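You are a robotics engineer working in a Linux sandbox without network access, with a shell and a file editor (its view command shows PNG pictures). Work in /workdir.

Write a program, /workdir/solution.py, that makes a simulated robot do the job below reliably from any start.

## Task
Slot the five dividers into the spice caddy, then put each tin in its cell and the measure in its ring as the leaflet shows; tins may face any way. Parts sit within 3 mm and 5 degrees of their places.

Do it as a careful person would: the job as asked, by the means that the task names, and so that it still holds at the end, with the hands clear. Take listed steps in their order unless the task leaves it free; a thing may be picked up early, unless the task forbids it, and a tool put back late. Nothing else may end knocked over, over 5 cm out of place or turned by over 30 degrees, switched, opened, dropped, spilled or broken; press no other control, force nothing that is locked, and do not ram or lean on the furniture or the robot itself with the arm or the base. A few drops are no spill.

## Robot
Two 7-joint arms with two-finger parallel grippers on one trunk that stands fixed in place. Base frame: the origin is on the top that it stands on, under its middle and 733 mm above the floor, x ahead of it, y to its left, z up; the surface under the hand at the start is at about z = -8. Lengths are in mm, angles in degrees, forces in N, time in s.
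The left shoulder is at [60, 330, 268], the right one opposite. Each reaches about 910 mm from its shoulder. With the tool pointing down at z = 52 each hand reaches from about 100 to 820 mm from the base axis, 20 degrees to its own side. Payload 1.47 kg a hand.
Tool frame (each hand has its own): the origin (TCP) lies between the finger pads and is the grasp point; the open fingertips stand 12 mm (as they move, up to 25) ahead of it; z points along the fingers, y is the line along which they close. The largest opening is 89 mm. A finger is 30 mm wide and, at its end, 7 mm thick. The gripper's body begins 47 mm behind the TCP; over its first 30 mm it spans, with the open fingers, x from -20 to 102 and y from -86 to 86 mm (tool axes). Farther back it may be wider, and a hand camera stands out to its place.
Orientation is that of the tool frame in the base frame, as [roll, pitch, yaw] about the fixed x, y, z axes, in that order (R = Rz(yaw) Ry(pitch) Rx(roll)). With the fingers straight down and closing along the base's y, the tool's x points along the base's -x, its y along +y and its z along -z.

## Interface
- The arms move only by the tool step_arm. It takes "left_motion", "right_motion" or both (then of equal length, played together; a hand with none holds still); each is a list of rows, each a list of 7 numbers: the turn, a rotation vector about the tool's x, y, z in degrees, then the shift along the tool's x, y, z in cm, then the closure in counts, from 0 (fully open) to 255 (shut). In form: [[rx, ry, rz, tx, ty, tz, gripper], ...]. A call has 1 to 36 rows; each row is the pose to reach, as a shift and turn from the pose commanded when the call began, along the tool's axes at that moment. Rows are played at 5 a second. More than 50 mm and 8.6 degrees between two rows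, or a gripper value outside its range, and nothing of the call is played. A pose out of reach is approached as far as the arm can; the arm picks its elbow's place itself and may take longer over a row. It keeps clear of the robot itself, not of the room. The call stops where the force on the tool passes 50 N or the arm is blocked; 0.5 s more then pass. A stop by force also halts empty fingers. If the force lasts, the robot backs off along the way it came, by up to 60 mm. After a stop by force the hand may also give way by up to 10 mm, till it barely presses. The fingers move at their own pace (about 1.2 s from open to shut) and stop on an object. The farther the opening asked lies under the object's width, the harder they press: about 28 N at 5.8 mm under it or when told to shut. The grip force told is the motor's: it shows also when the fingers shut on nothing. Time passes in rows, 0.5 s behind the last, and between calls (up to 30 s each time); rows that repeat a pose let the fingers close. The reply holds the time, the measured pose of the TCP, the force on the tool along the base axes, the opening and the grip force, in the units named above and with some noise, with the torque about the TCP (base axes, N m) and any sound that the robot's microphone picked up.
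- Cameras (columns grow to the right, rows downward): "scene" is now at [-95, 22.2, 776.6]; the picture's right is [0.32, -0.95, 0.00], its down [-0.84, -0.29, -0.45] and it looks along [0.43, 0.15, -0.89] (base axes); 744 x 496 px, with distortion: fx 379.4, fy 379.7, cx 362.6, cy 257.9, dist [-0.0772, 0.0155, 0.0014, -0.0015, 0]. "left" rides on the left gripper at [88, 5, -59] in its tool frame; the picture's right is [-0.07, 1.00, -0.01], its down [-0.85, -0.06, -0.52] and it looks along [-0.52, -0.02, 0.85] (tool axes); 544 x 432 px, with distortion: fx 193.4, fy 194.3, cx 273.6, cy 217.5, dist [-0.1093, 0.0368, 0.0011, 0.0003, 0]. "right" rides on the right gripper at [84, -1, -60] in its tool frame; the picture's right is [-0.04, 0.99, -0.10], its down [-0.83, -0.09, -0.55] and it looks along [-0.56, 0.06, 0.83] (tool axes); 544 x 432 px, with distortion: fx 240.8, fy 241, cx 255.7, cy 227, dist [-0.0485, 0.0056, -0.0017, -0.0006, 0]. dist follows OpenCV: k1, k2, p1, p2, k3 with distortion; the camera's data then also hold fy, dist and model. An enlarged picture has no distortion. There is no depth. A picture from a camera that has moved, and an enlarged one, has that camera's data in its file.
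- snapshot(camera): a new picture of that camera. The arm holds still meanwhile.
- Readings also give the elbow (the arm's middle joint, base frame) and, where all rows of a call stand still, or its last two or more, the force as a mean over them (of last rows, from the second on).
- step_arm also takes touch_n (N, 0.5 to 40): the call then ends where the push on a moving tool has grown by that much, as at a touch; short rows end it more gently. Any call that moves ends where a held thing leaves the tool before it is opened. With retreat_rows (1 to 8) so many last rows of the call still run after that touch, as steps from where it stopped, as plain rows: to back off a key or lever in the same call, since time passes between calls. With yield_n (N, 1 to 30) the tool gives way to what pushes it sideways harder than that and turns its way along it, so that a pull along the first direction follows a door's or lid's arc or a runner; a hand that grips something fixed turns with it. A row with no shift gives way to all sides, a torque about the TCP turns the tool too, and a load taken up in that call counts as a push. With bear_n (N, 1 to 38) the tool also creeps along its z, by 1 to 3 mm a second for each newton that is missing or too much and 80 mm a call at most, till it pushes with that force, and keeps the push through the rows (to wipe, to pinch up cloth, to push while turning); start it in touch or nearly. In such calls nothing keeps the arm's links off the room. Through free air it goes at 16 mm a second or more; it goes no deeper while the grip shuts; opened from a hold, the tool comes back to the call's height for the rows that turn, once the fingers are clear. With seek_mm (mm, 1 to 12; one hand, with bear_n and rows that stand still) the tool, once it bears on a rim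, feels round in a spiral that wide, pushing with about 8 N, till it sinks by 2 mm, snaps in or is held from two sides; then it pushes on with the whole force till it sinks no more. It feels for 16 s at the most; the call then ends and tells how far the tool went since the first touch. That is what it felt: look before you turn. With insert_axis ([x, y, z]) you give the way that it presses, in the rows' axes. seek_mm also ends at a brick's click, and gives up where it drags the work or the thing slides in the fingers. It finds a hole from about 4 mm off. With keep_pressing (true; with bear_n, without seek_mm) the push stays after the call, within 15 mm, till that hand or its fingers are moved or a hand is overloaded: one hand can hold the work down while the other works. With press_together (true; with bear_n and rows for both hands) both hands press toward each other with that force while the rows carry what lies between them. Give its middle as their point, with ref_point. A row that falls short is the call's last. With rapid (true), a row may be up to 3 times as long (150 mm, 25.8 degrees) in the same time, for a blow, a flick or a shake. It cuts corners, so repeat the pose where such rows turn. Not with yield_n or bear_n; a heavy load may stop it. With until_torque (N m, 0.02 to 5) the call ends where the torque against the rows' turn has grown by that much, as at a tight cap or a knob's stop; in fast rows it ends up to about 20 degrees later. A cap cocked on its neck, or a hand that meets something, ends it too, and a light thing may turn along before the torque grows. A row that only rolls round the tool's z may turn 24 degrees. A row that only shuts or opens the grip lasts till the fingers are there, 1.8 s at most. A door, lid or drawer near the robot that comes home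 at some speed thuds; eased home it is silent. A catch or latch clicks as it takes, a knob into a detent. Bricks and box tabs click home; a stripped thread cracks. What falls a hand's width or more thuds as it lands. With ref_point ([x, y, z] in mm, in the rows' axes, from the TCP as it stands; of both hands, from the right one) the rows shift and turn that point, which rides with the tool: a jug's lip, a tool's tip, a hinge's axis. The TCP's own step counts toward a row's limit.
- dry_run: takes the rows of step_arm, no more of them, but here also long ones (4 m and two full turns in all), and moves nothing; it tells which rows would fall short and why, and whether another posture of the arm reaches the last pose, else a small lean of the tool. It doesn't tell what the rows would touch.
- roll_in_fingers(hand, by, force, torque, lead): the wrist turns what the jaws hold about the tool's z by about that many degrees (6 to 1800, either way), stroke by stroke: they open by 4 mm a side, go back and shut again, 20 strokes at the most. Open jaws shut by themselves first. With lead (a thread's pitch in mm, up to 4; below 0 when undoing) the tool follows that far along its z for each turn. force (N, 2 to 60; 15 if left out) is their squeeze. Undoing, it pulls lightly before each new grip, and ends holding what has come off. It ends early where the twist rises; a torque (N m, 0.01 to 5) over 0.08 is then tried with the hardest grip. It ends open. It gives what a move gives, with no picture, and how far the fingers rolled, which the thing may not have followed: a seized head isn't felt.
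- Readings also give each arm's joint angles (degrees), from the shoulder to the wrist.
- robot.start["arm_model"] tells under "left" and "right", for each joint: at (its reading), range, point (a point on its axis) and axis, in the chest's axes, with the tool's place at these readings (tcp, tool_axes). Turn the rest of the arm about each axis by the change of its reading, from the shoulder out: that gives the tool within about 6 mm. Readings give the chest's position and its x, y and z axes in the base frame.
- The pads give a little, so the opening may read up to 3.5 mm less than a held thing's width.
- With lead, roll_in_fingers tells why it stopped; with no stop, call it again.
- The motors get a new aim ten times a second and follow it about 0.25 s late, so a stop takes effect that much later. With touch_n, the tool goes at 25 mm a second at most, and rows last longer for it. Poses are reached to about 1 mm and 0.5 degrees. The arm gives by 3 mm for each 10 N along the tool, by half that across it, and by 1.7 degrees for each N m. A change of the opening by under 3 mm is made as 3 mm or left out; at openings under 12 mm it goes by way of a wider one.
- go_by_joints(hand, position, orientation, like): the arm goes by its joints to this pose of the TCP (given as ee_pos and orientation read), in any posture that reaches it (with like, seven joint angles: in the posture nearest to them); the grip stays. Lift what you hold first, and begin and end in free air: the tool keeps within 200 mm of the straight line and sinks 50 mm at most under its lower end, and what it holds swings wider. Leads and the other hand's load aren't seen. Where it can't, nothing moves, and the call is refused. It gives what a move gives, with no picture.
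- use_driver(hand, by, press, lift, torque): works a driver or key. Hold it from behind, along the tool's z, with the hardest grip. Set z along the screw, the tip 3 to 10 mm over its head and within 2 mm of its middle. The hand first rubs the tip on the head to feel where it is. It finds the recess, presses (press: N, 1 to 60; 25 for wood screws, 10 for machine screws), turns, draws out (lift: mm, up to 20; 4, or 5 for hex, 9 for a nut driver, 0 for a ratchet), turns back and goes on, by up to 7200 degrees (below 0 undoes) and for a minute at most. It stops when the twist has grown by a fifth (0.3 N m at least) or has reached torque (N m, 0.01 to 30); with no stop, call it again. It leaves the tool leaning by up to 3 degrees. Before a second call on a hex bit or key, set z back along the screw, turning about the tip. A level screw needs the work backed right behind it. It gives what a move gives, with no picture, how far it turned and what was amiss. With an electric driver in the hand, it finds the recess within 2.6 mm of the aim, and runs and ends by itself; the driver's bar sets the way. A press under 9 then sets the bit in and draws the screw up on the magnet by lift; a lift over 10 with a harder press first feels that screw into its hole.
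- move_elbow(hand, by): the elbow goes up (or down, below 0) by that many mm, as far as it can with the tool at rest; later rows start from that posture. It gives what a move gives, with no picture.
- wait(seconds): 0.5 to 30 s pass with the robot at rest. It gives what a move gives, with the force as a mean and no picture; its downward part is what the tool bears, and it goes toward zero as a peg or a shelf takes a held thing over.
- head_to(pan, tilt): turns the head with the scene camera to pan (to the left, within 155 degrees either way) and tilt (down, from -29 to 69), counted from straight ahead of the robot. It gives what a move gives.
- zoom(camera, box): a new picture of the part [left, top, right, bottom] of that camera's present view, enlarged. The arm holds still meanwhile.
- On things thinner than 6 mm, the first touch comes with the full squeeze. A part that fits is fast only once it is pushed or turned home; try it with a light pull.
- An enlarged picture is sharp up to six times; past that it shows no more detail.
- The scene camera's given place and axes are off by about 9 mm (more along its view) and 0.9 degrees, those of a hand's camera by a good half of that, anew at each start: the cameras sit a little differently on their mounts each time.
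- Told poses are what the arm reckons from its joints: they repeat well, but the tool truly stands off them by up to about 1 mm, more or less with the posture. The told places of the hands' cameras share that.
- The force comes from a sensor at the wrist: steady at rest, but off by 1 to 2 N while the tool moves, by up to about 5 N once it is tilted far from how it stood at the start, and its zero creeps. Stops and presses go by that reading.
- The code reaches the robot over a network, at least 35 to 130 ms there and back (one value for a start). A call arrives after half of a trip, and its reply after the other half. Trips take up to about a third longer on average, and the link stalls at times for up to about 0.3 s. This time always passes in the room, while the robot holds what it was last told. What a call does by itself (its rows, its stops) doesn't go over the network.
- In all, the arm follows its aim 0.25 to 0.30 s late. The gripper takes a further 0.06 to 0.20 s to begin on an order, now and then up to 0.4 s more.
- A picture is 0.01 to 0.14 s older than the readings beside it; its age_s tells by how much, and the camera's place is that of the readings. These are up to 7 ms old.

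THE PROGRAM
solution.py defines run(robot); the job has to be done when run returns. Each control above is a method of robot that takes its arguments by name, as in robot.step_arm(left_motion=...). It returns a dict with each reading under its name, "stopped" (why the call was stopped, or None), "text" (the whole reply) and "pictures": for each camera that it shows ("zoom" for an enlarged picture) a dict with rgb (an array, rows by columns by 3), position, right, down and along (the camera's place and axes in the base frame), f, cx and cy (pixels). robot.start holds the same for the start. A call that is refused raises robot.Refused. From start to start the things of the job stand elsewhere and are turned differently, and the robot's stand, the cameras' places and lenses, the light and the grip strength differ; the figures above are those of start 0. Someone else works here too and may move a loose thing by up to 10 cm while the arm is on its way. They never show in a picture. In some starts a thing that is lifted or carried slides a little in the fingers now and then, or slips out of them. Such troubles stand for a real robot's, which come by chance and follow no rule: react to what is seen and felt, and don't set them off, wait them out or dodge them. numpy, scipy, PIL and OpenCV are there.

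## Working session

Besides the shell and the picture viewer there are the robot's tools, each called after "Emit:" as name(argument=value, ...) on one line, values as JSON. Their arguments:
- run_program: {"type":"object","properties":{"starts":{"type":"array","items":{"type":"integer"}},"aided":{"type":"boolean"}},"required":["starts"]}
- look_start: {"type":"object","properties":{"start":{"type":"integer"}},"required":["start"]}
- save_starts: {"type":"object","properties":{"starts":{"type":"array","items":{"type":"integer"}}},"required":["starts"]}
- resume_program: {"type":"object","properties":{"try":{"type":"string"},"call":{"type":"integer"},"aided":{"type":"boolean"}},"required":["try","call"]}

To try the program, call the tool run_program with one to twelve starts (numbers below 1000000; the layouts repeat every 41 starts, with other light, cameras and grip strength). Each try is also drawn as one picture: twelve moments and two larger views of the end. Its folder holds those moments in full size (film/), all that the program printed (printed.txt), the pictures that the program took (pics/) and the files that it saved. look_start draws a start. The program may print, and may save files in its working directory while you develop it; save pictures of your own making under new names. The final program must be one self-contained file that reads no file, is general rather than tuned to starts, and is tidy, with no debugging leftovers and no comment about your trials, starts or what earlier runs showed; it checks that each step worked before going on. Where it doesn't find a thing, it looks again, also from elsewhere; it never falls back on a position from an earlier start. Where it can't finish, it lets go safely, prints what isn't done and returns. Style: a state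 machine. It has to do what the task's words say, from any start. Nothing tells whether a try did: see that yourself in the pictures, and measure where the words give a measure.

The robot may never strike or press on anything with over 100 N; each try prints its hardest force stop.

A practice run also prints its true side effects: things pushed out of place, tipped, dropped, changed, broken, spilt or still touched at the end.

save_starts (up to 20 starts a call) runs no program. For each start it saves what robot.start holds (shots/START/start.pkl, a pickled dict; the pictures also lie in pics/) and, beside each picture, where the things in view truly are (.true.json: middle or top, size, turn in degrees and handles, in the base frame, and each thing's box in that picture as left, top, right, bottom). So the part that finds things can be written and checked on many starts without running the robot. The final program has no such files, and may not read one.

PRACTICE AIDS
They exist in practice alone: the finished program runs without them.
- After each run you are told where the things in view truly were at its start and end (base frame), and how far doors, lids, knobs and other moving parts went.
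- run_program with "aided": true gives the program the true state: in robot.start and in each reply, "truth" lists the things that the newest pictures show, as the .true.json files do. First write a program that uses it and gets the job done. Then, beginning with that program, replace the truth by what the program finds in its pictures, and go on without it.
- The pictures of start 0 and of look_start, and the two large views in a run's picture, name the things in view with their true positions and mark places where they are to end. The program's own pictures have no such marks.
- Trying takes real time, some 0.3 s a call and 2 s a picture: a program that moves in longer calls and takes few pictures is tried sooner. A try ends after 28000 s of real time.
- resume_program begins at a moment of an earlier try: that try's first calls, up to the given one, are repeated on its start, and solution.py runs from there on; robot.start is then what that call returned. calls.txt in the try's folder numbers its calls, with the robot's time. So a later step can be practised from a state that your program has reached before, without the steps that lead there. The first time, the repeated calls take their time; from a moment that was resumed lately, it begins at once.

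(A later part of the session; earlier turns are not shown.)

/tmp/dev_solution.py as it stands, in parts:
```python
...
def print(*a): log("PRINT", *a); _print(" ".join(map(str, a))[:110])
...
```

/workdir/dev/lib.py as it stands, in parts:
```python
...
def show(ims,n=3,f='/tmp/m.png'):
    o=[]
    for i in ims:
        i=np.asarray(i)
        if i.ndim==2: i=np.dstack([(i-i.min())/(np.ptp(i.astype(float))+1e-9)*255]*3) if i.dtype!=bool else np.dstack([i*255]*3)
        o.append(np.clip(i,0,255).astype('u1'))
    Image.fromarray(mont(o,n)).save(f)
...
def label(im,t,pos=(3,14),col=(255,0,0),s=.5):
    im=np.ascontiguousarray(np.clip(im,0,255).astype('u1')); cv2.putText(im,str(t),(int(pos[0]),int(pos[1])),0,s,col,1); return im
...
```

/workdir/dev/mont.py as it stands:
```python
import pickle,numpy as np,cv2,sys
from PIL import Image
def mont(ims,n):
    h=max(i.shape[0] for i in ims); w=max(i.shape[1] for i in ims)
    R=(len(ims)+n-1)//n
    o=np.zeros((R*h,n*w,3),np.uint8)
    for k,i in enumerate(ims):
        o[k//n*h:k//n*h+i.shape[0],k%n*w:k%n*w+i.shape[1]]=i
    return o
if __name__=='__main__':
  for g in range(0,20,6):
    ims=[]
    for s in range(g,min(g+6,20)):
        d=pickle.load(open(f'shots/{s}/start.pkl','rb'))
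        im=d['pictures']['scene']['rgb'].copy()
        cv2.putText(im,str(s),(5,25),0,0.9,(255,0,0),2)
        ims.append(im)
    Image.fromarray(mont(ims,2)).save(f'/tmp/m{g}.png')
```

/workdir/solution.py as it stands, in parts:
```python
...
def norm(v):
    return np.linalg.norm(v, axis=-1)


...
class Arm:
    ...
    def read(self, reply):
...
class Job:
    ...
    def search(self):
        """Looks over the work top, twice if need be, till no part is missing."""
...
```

```bash
cd /workdir && cat > /tmp/v.py <<'E'
import numpy as np
# caddy x y yaw | 2 long | 3 short | 10 tins
D={4137:"650 -93 -170 664 -58 675 -119 608 -100 669 -88 731 -78 774 -133 712 -145 650 -155 589 -168 763 -72 701 -83 640 -95 578 -106 750 -12 690 -22",
4138:"575 20 -12 563 53 551 -3 557 25 501 37 613 13 484 99 541 86 598 74 653 62 472 42 529 31 584 18 641 6 460 -14 516 -26",
4140:"579 -172 5 558 -145 563 -202 617 -168 505 -178 560 -173 472 -126 528 -120 584 -114 641 -108 477 -182 533 -176 589 -171 645 -166 482 -238 538 -233",
4113:"276 112 -171 290 143 299 86 353 123 237 105 295 114 390 72 333 61 276 53 217 43 382 128 324 120 265 111 208 101 372 186 314 177",
4136:"281 213 177 297 183 301 240 242 214 357 208 299 211 383 149 325 153 268 156 210 160 386 207 328 210 271 214 214 217 388 263 332 268",
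4131:"516 -66 174 539 -38 533 -99 597 -75 536 -68 476 -61 621 -139 560 -132 500 -126 439 -119 626 -78 567 -71 506 -66 445 -59 634 -17 573 -12",
8201:"310 264 153 343 282 314 227 384 226 329 255 274 284 383 157 328 185 272 213 218 241 411 212 357 240 301 269 246 298 440 267 384 296",
8203:"320 39 152 323 6 350 56 286 57 387 4 337 31 386 -59 335 -33 285 -7 235 21 412 -9 362 18 312 45 262 72 439 41 389 69",
8216:"237 102 156 266 121 242 67 200 118 254 94 309 69 311 4 257 29 203 53 148 78 336 58 281 83 228 106 172 132 360 111 306 136",
8227:"521 -21 85 551 -44 488 -38 520 -41 514 -105 526 22 448 -131 453 -67 459 -4 465 60 511 -136 516 -73 523 -10 528 54 573 -141 579 -79",
8234:"578 -42 -6 562 -9 555 -71 620 -46 497 -33 558 -39 473 31 535 25 596 18 658 12 467 -30 528 -37 589 -44 651 -50 460 -93 522 -99",
8239:"592 -6 -96 625 11 564 18 594 14 588 -48 601 76 667 100 660 37 653 -24 647 -86 605 106 598 45 591 -16 584 -79 544 114 537 52"}
C=np.array([(x,y) for y in(60,0,-60) for x in(-90,-30,30,90)])[:10]; S=np.array([(0,30),(0,-30),(-60,0),(0,0),(60,0)])
for s,t in D.items():
    v=np.array(t.split(),float); a=np.radians(v[2]); R=np.array([[np.cos(a),-np.sin(a)],[np.sin(a),np.cos(a)]])
    P=(v[3:].reshape(-1,2)-v[:2])@R; k=(np.ptp(P[2:5,0])+np.ptp(P[:2,1]))/180; P[:,0]+=20*k
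    print(s,'scale %.3f'%k,'dividers %.1f'%np.linalg.norm(P[:5,None]-S*k,axis=2).min(1).max(),'tins %.1f'%np.linalg.norm(P[5:]-C*k,axis=1).max())
E
python3 /tmp/v.py; tail -3 runs/049_start8239/calls.txt | cut -c1-250; for d in runs/04[89]*; do echo $d $(grep -c -i "left the tool" $d/calls.txt) $(grep -c -i -E "thud" $d/calls.txt); done; ls runs/049_start8239 runs/049_start8239/film; ls runs/049_start8239/pics | tail -4; cmp solution.py runs/049_start8239/solution.py && echo same
cat > /tmp/a.py <<'E'
exec(open('/workdir/dev/lib.py').read())
ims=[]
for d in sorted(glob.glob('runs/04[89]*')):
    F=sorted(glob.glob(d+'/pics/*.png'),key=lambda x:int(os.path.basename(x).split('_')[0]))
    F=[f for f in F if 'scene' not in f]; z=max(i for i,f in enumerate(F) if 'zoom' in f)
    ims.append(label(np.array(Image.open(F[z-1]).convert('RGB').resize((490,389))),d[14:]))
show(ims,4)
E
python3 /tmp/a.py
```

```text
4137 scale 1.039 dividers 2.0 tins 1.7
4138 scale 0.955 dividers 1.3 tins 1.8
4140 scale 0.943 dividers 1.3 tins 2.3
4113 scale 0.973 dividers 1.2 tins 1.5
4136 scale 0.957 dividers 1.6 tins 2.2
4131 scale 1.017 dividers 0.9 tins 1.4
8201 scale 1.036 dividers 1.5 tins 1.2
8203 scale 0.949 dividers 1.1 tins 2.0
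8216 scale 0.992 dividers 1.2 tins 2.5
8227 scale 1.060 dividers 1.5 tins 2.1
8234 scale 1.034 dividers 1.3 tins 2.1
8239 scale 1.034 dividers 0.9 tins 2.1
845 1227.1 s zoom
846 1229.9 s go_by_joints
847 1232.7 s go_by_joints
runs/048_start4113 0 0
runs/048_start4131 0 0
runs/048_start4136 0 0
runs/048_start4137 0 0
runs/048_start4138 0 0
runs/048_start4140 0 0
runs/049_start8201 0 0
runs/049_start8203 0 0
runs/049_start8216 0 0
runs/049_start8227 0 0
runs/049_start8234 0 0
runs/049_start8239 0 0
runs/049_start8239:
calls.txt
film
film.png
pics
printed.txt
solution.py

runs/049_start8239/film:
00_0s.png
01_44s.png
02_79s.png
03_132s.png
04_187s.png
05_289s.png
06_409s.png
07_564s.png
08_736s.png
09_906s.png
10_1059s.png
11_1233s.png
902_left.json
902_left.png
903_zoom.json
903_zoom.png
same
```

View /tmp/m.png

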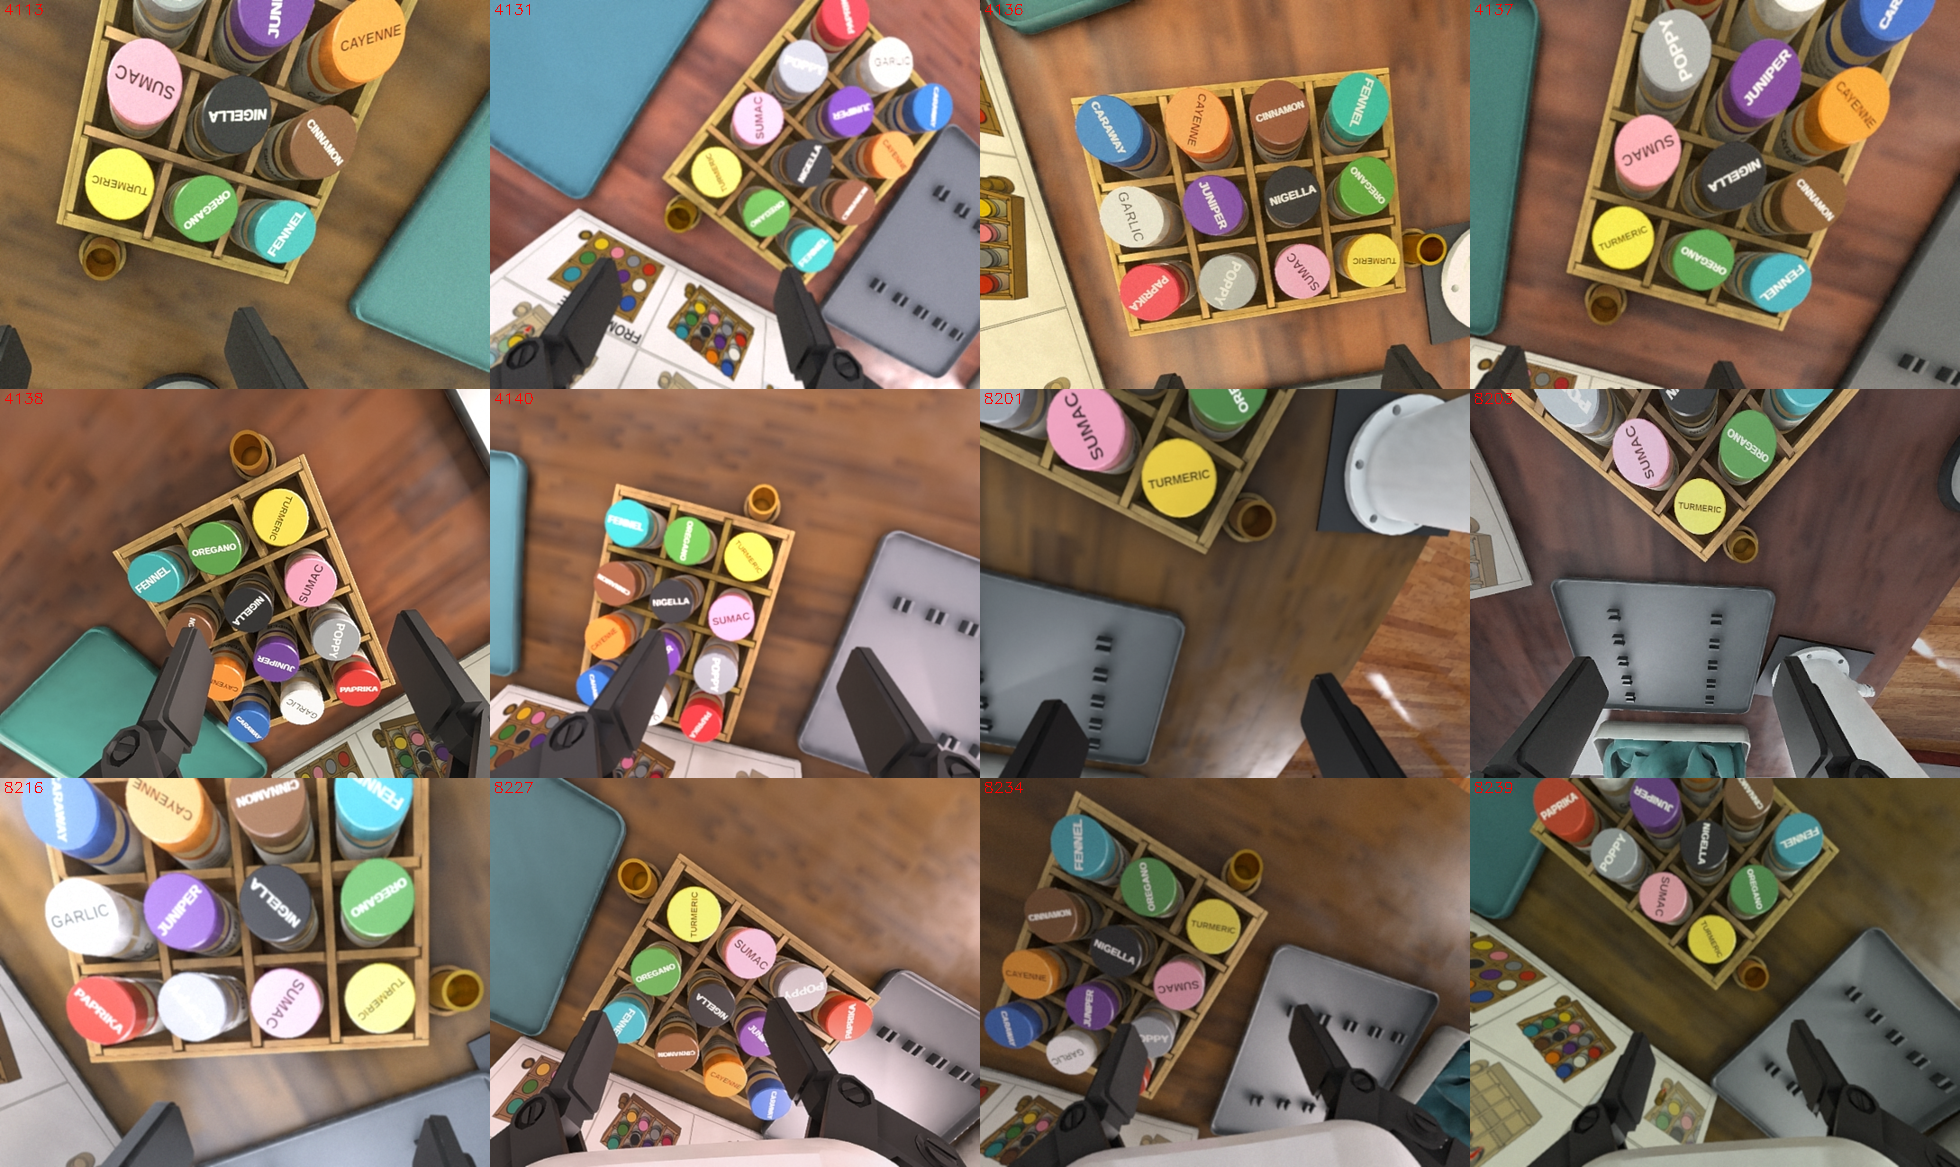

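```bash
cd /workdir && cat > /tmp/r.py <<'E'
import glob,re,os
for d in sorted(glob.glob('runs/04[6789]*')):
    L=[l.split() for l in open(d+'/calls.txt') if l[0].isdigit()]
    s=''.join({'step_arm':'s','go_by_joints':'g','wait':'w','zoom':'p','snapshot':'p'}.get(l[3],'g') for l in L)
    first=re.search('s{8,}',s).start()-25
    hits=[L[m.start()][0] for m in re.finditer(r'sg*wps?(g*wps?){3,}',s) if m.start()>first]
    log=open(d+'/log.txt').read() if os.path.exists(d+'/log.txt') else None
    print(d[5:],'re-searches',hits,'' if log is None else ('logged troubles',re.findall(r'\[(\d+) \d+s\] TROUBLE',log),'slips',re.findall(r'\[(\d+) \d+s\].*left the tool',log)))
E
python3 /tmp/r.py; cat runs/04[89]*/printed.txt | sort | uniq -c; cp solution.py dev/old/final_049.py
```

```text
046_start173 re-searches ['568'] ('logged troubles', ['78', '566'], 'slips', ['566', '568'])
046_start174 re-searches [] ('logged troubles', ['735'], 'slips', [])
046_start185 re-searches [] ('logged troubles', [], 'slips', [])
046_start186 re-searches [] ('logged troubles', [], 'slips', [])
046_start187 re-searches [] ('logged troubles', [], 'slips', [])
046_start188 re-searches ['689', '740', '798'] ('logged troubles', ['687', '738', '796'], 'slips', ['687', '796'])
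047_start189 re-searches [] ('logged troubles', ['165'], 'slips', ['165'])
047_start190 re-searches [] ('logged troubles', [], 'slips', [])
047_start192 re-searches ['414'] ('logged troubles', ['412'], 'slips', ['412'])
047_start193 re-searches [] ('logged troubles', [], 'slips', [])
047_start194 re-searches [] ('logged troubles', [], 'slips', [])
047_start196 re-searches ['193'] ('logged troubles', [], 'slips', [])
048_start4113 re-searches ['191', '218'] 
048_start4131 re-searches ['464'] 
048_start4136 re-searches [] 
048_start4137 re-searches [] 
048_start4138 re-searches ['699'] 
048_start4140 re-searches [] 
049_start8201 re-searches ['687'] 
049_start8203 re-searches [] 
049_start8216 re-searches ['527'] 
049_start8227 re-searches [] 
049_start8234 re-searches ['198', '264'] 
049_start8239 re-searches ['522'] 
     12 The caddy is complete.
```

```bash
cd /workdir && cat > /tmp/a.py <<'E'
exec(open('/workdir/dev/lib.py').read())
ims=[]
for run,c in (('048_start4113',191),('048_start4131',464),('048_start4138',699),('049_start8201',687),('049_start8216',527),('049_start8234',198),('049_start8234',264),('049_start8239',522)):
    d='runs/'+run; L=[l.split() for l in open(d+'/calls.txt') if l[0].isdigit()]
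    P=[int(l[0]) for l in L if l[3] in('zoom','snapshot')]
    F=sorted(glob.glob(d+'/pics/*.png'),key=lambda x:int(os.path.basename(x).split('_')[0]))[-len(P):]
    i=max(k for k,n in enumerate(P) if n<c)
    print(run,c,len(P),len(F),[(l[3][:4],round(float(l[1])-float(m[1]),1)) for m,l in zip(L,L[1:]) if P[i]<int(l[0])<=c])
    for j in (i,i+3): ims.append(label(np.array(Image.open(F[j]).convert('RGB').resize((400,318))),f'{run[9:]} {P[j]}'))
show(ims,4)
E
python3 /tmp/a.py
```

```text
048_start4113 191 160 160 [('step', 1.5), ('step', 2.3), ('step', 1.4), ('step', 1.6), ('step', 1.8)]
048_start4131 464 157 157 [('go_b', 1.8), ('step', 1.2), ('wait', 1.1), ('step', 3.0), ('step', 1.0), ('step', 1.1), ('step', 1.4), ('step', 1.2)]
048_start4138 699 165 165 [('step', 1.8)]
049_start8201 687 159 159 [('step', 1.4), ('step', 2.0), ('step', 2.0), ('step', 1.4), ('step', 1.6)]
049_start8216 527 155 155 [('step', 1.6)]
049_start8234 198 169 169 [('step', 2.1), ('step', 2.2), ('step', 1.6), ('step', 1.6), ('step', 1.8)]
049_start8234 264 169 169 [('go_b', 3.0), ('step', 1.1), ('wait', 1.0), ('step', 1.4), ('step', 1.6), ('step', 1.3), ('step', 1.2), ('step', 1.0), ('step', 1.6), ('step', 1.1), ('step', 1.2), ('step', 1.2), ('step', 1.0), ('step', 1.1), ('step', 1.6)]
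049_start8239 522 175 175 [('step', 1.5), ('step', 2.0), ('step', 1.7), ('step', 1.5), ('step', 1.7)]
```

View /tmp/m.png

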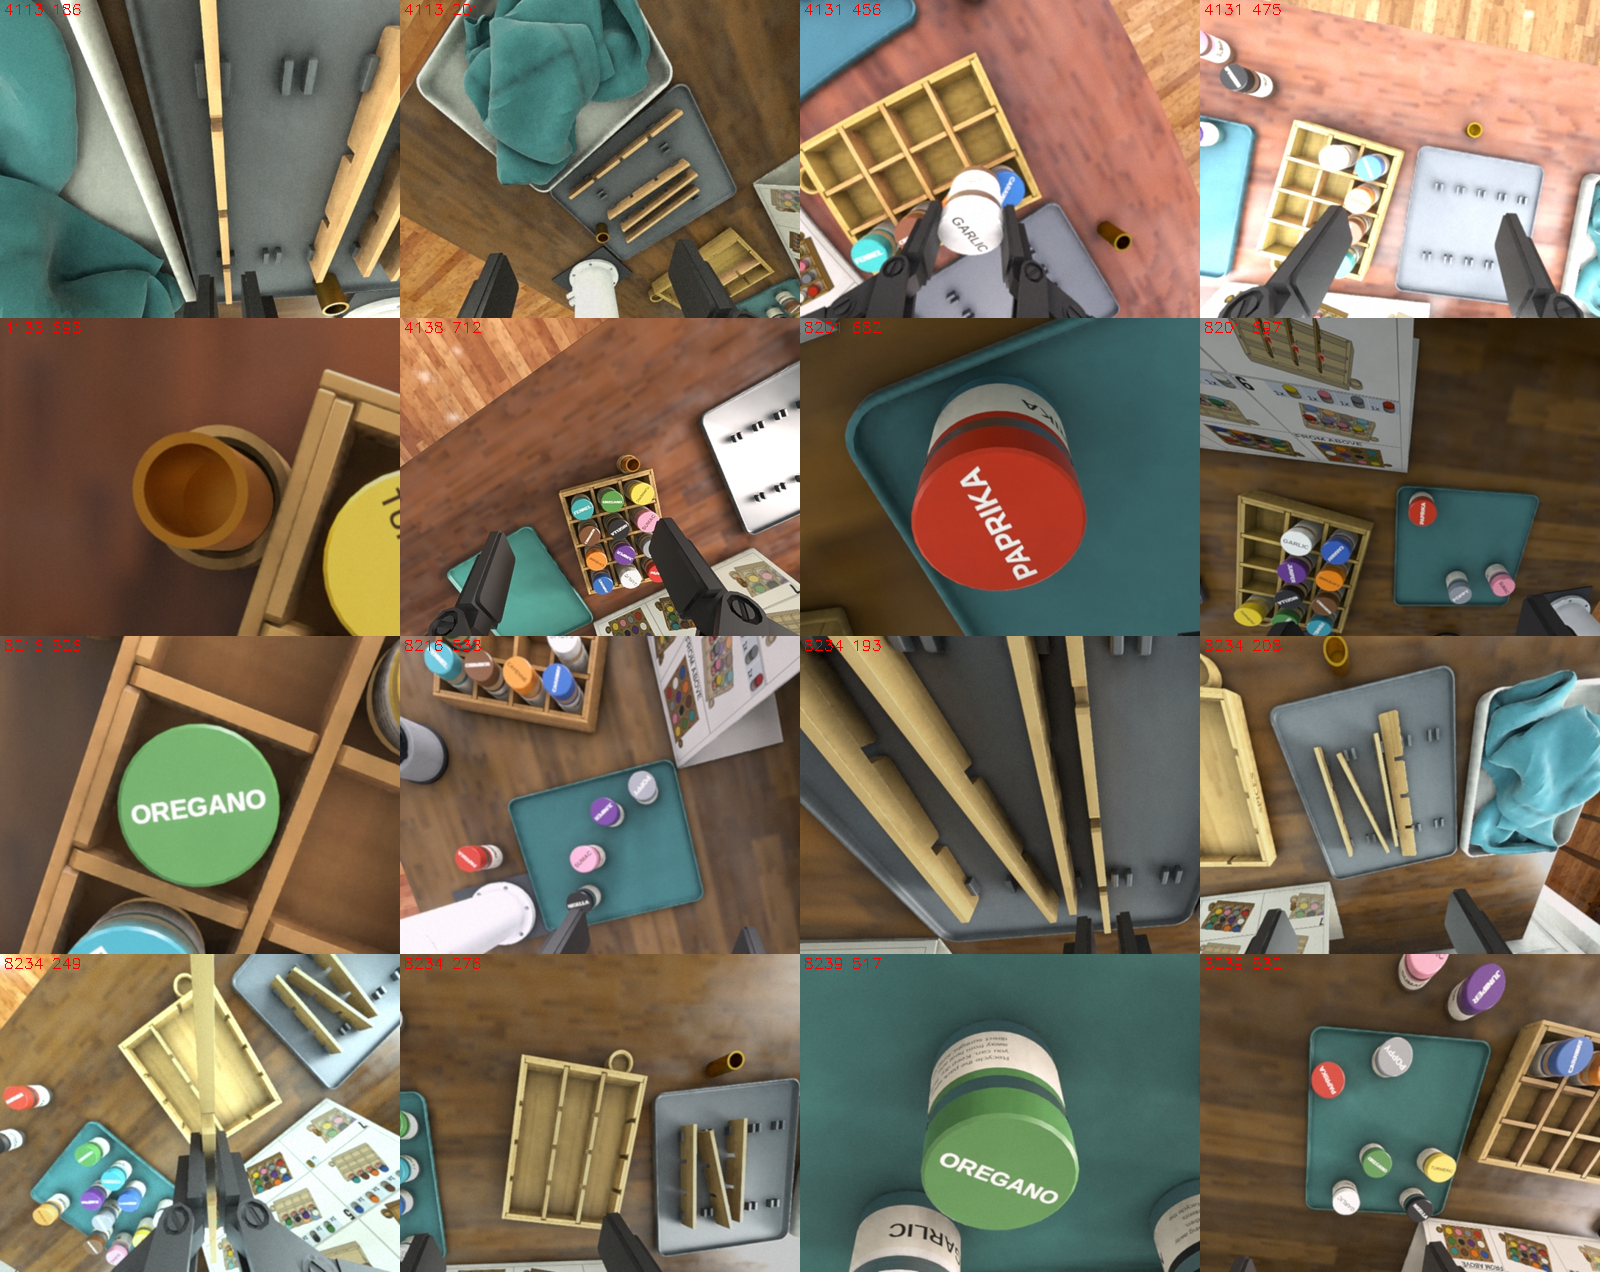

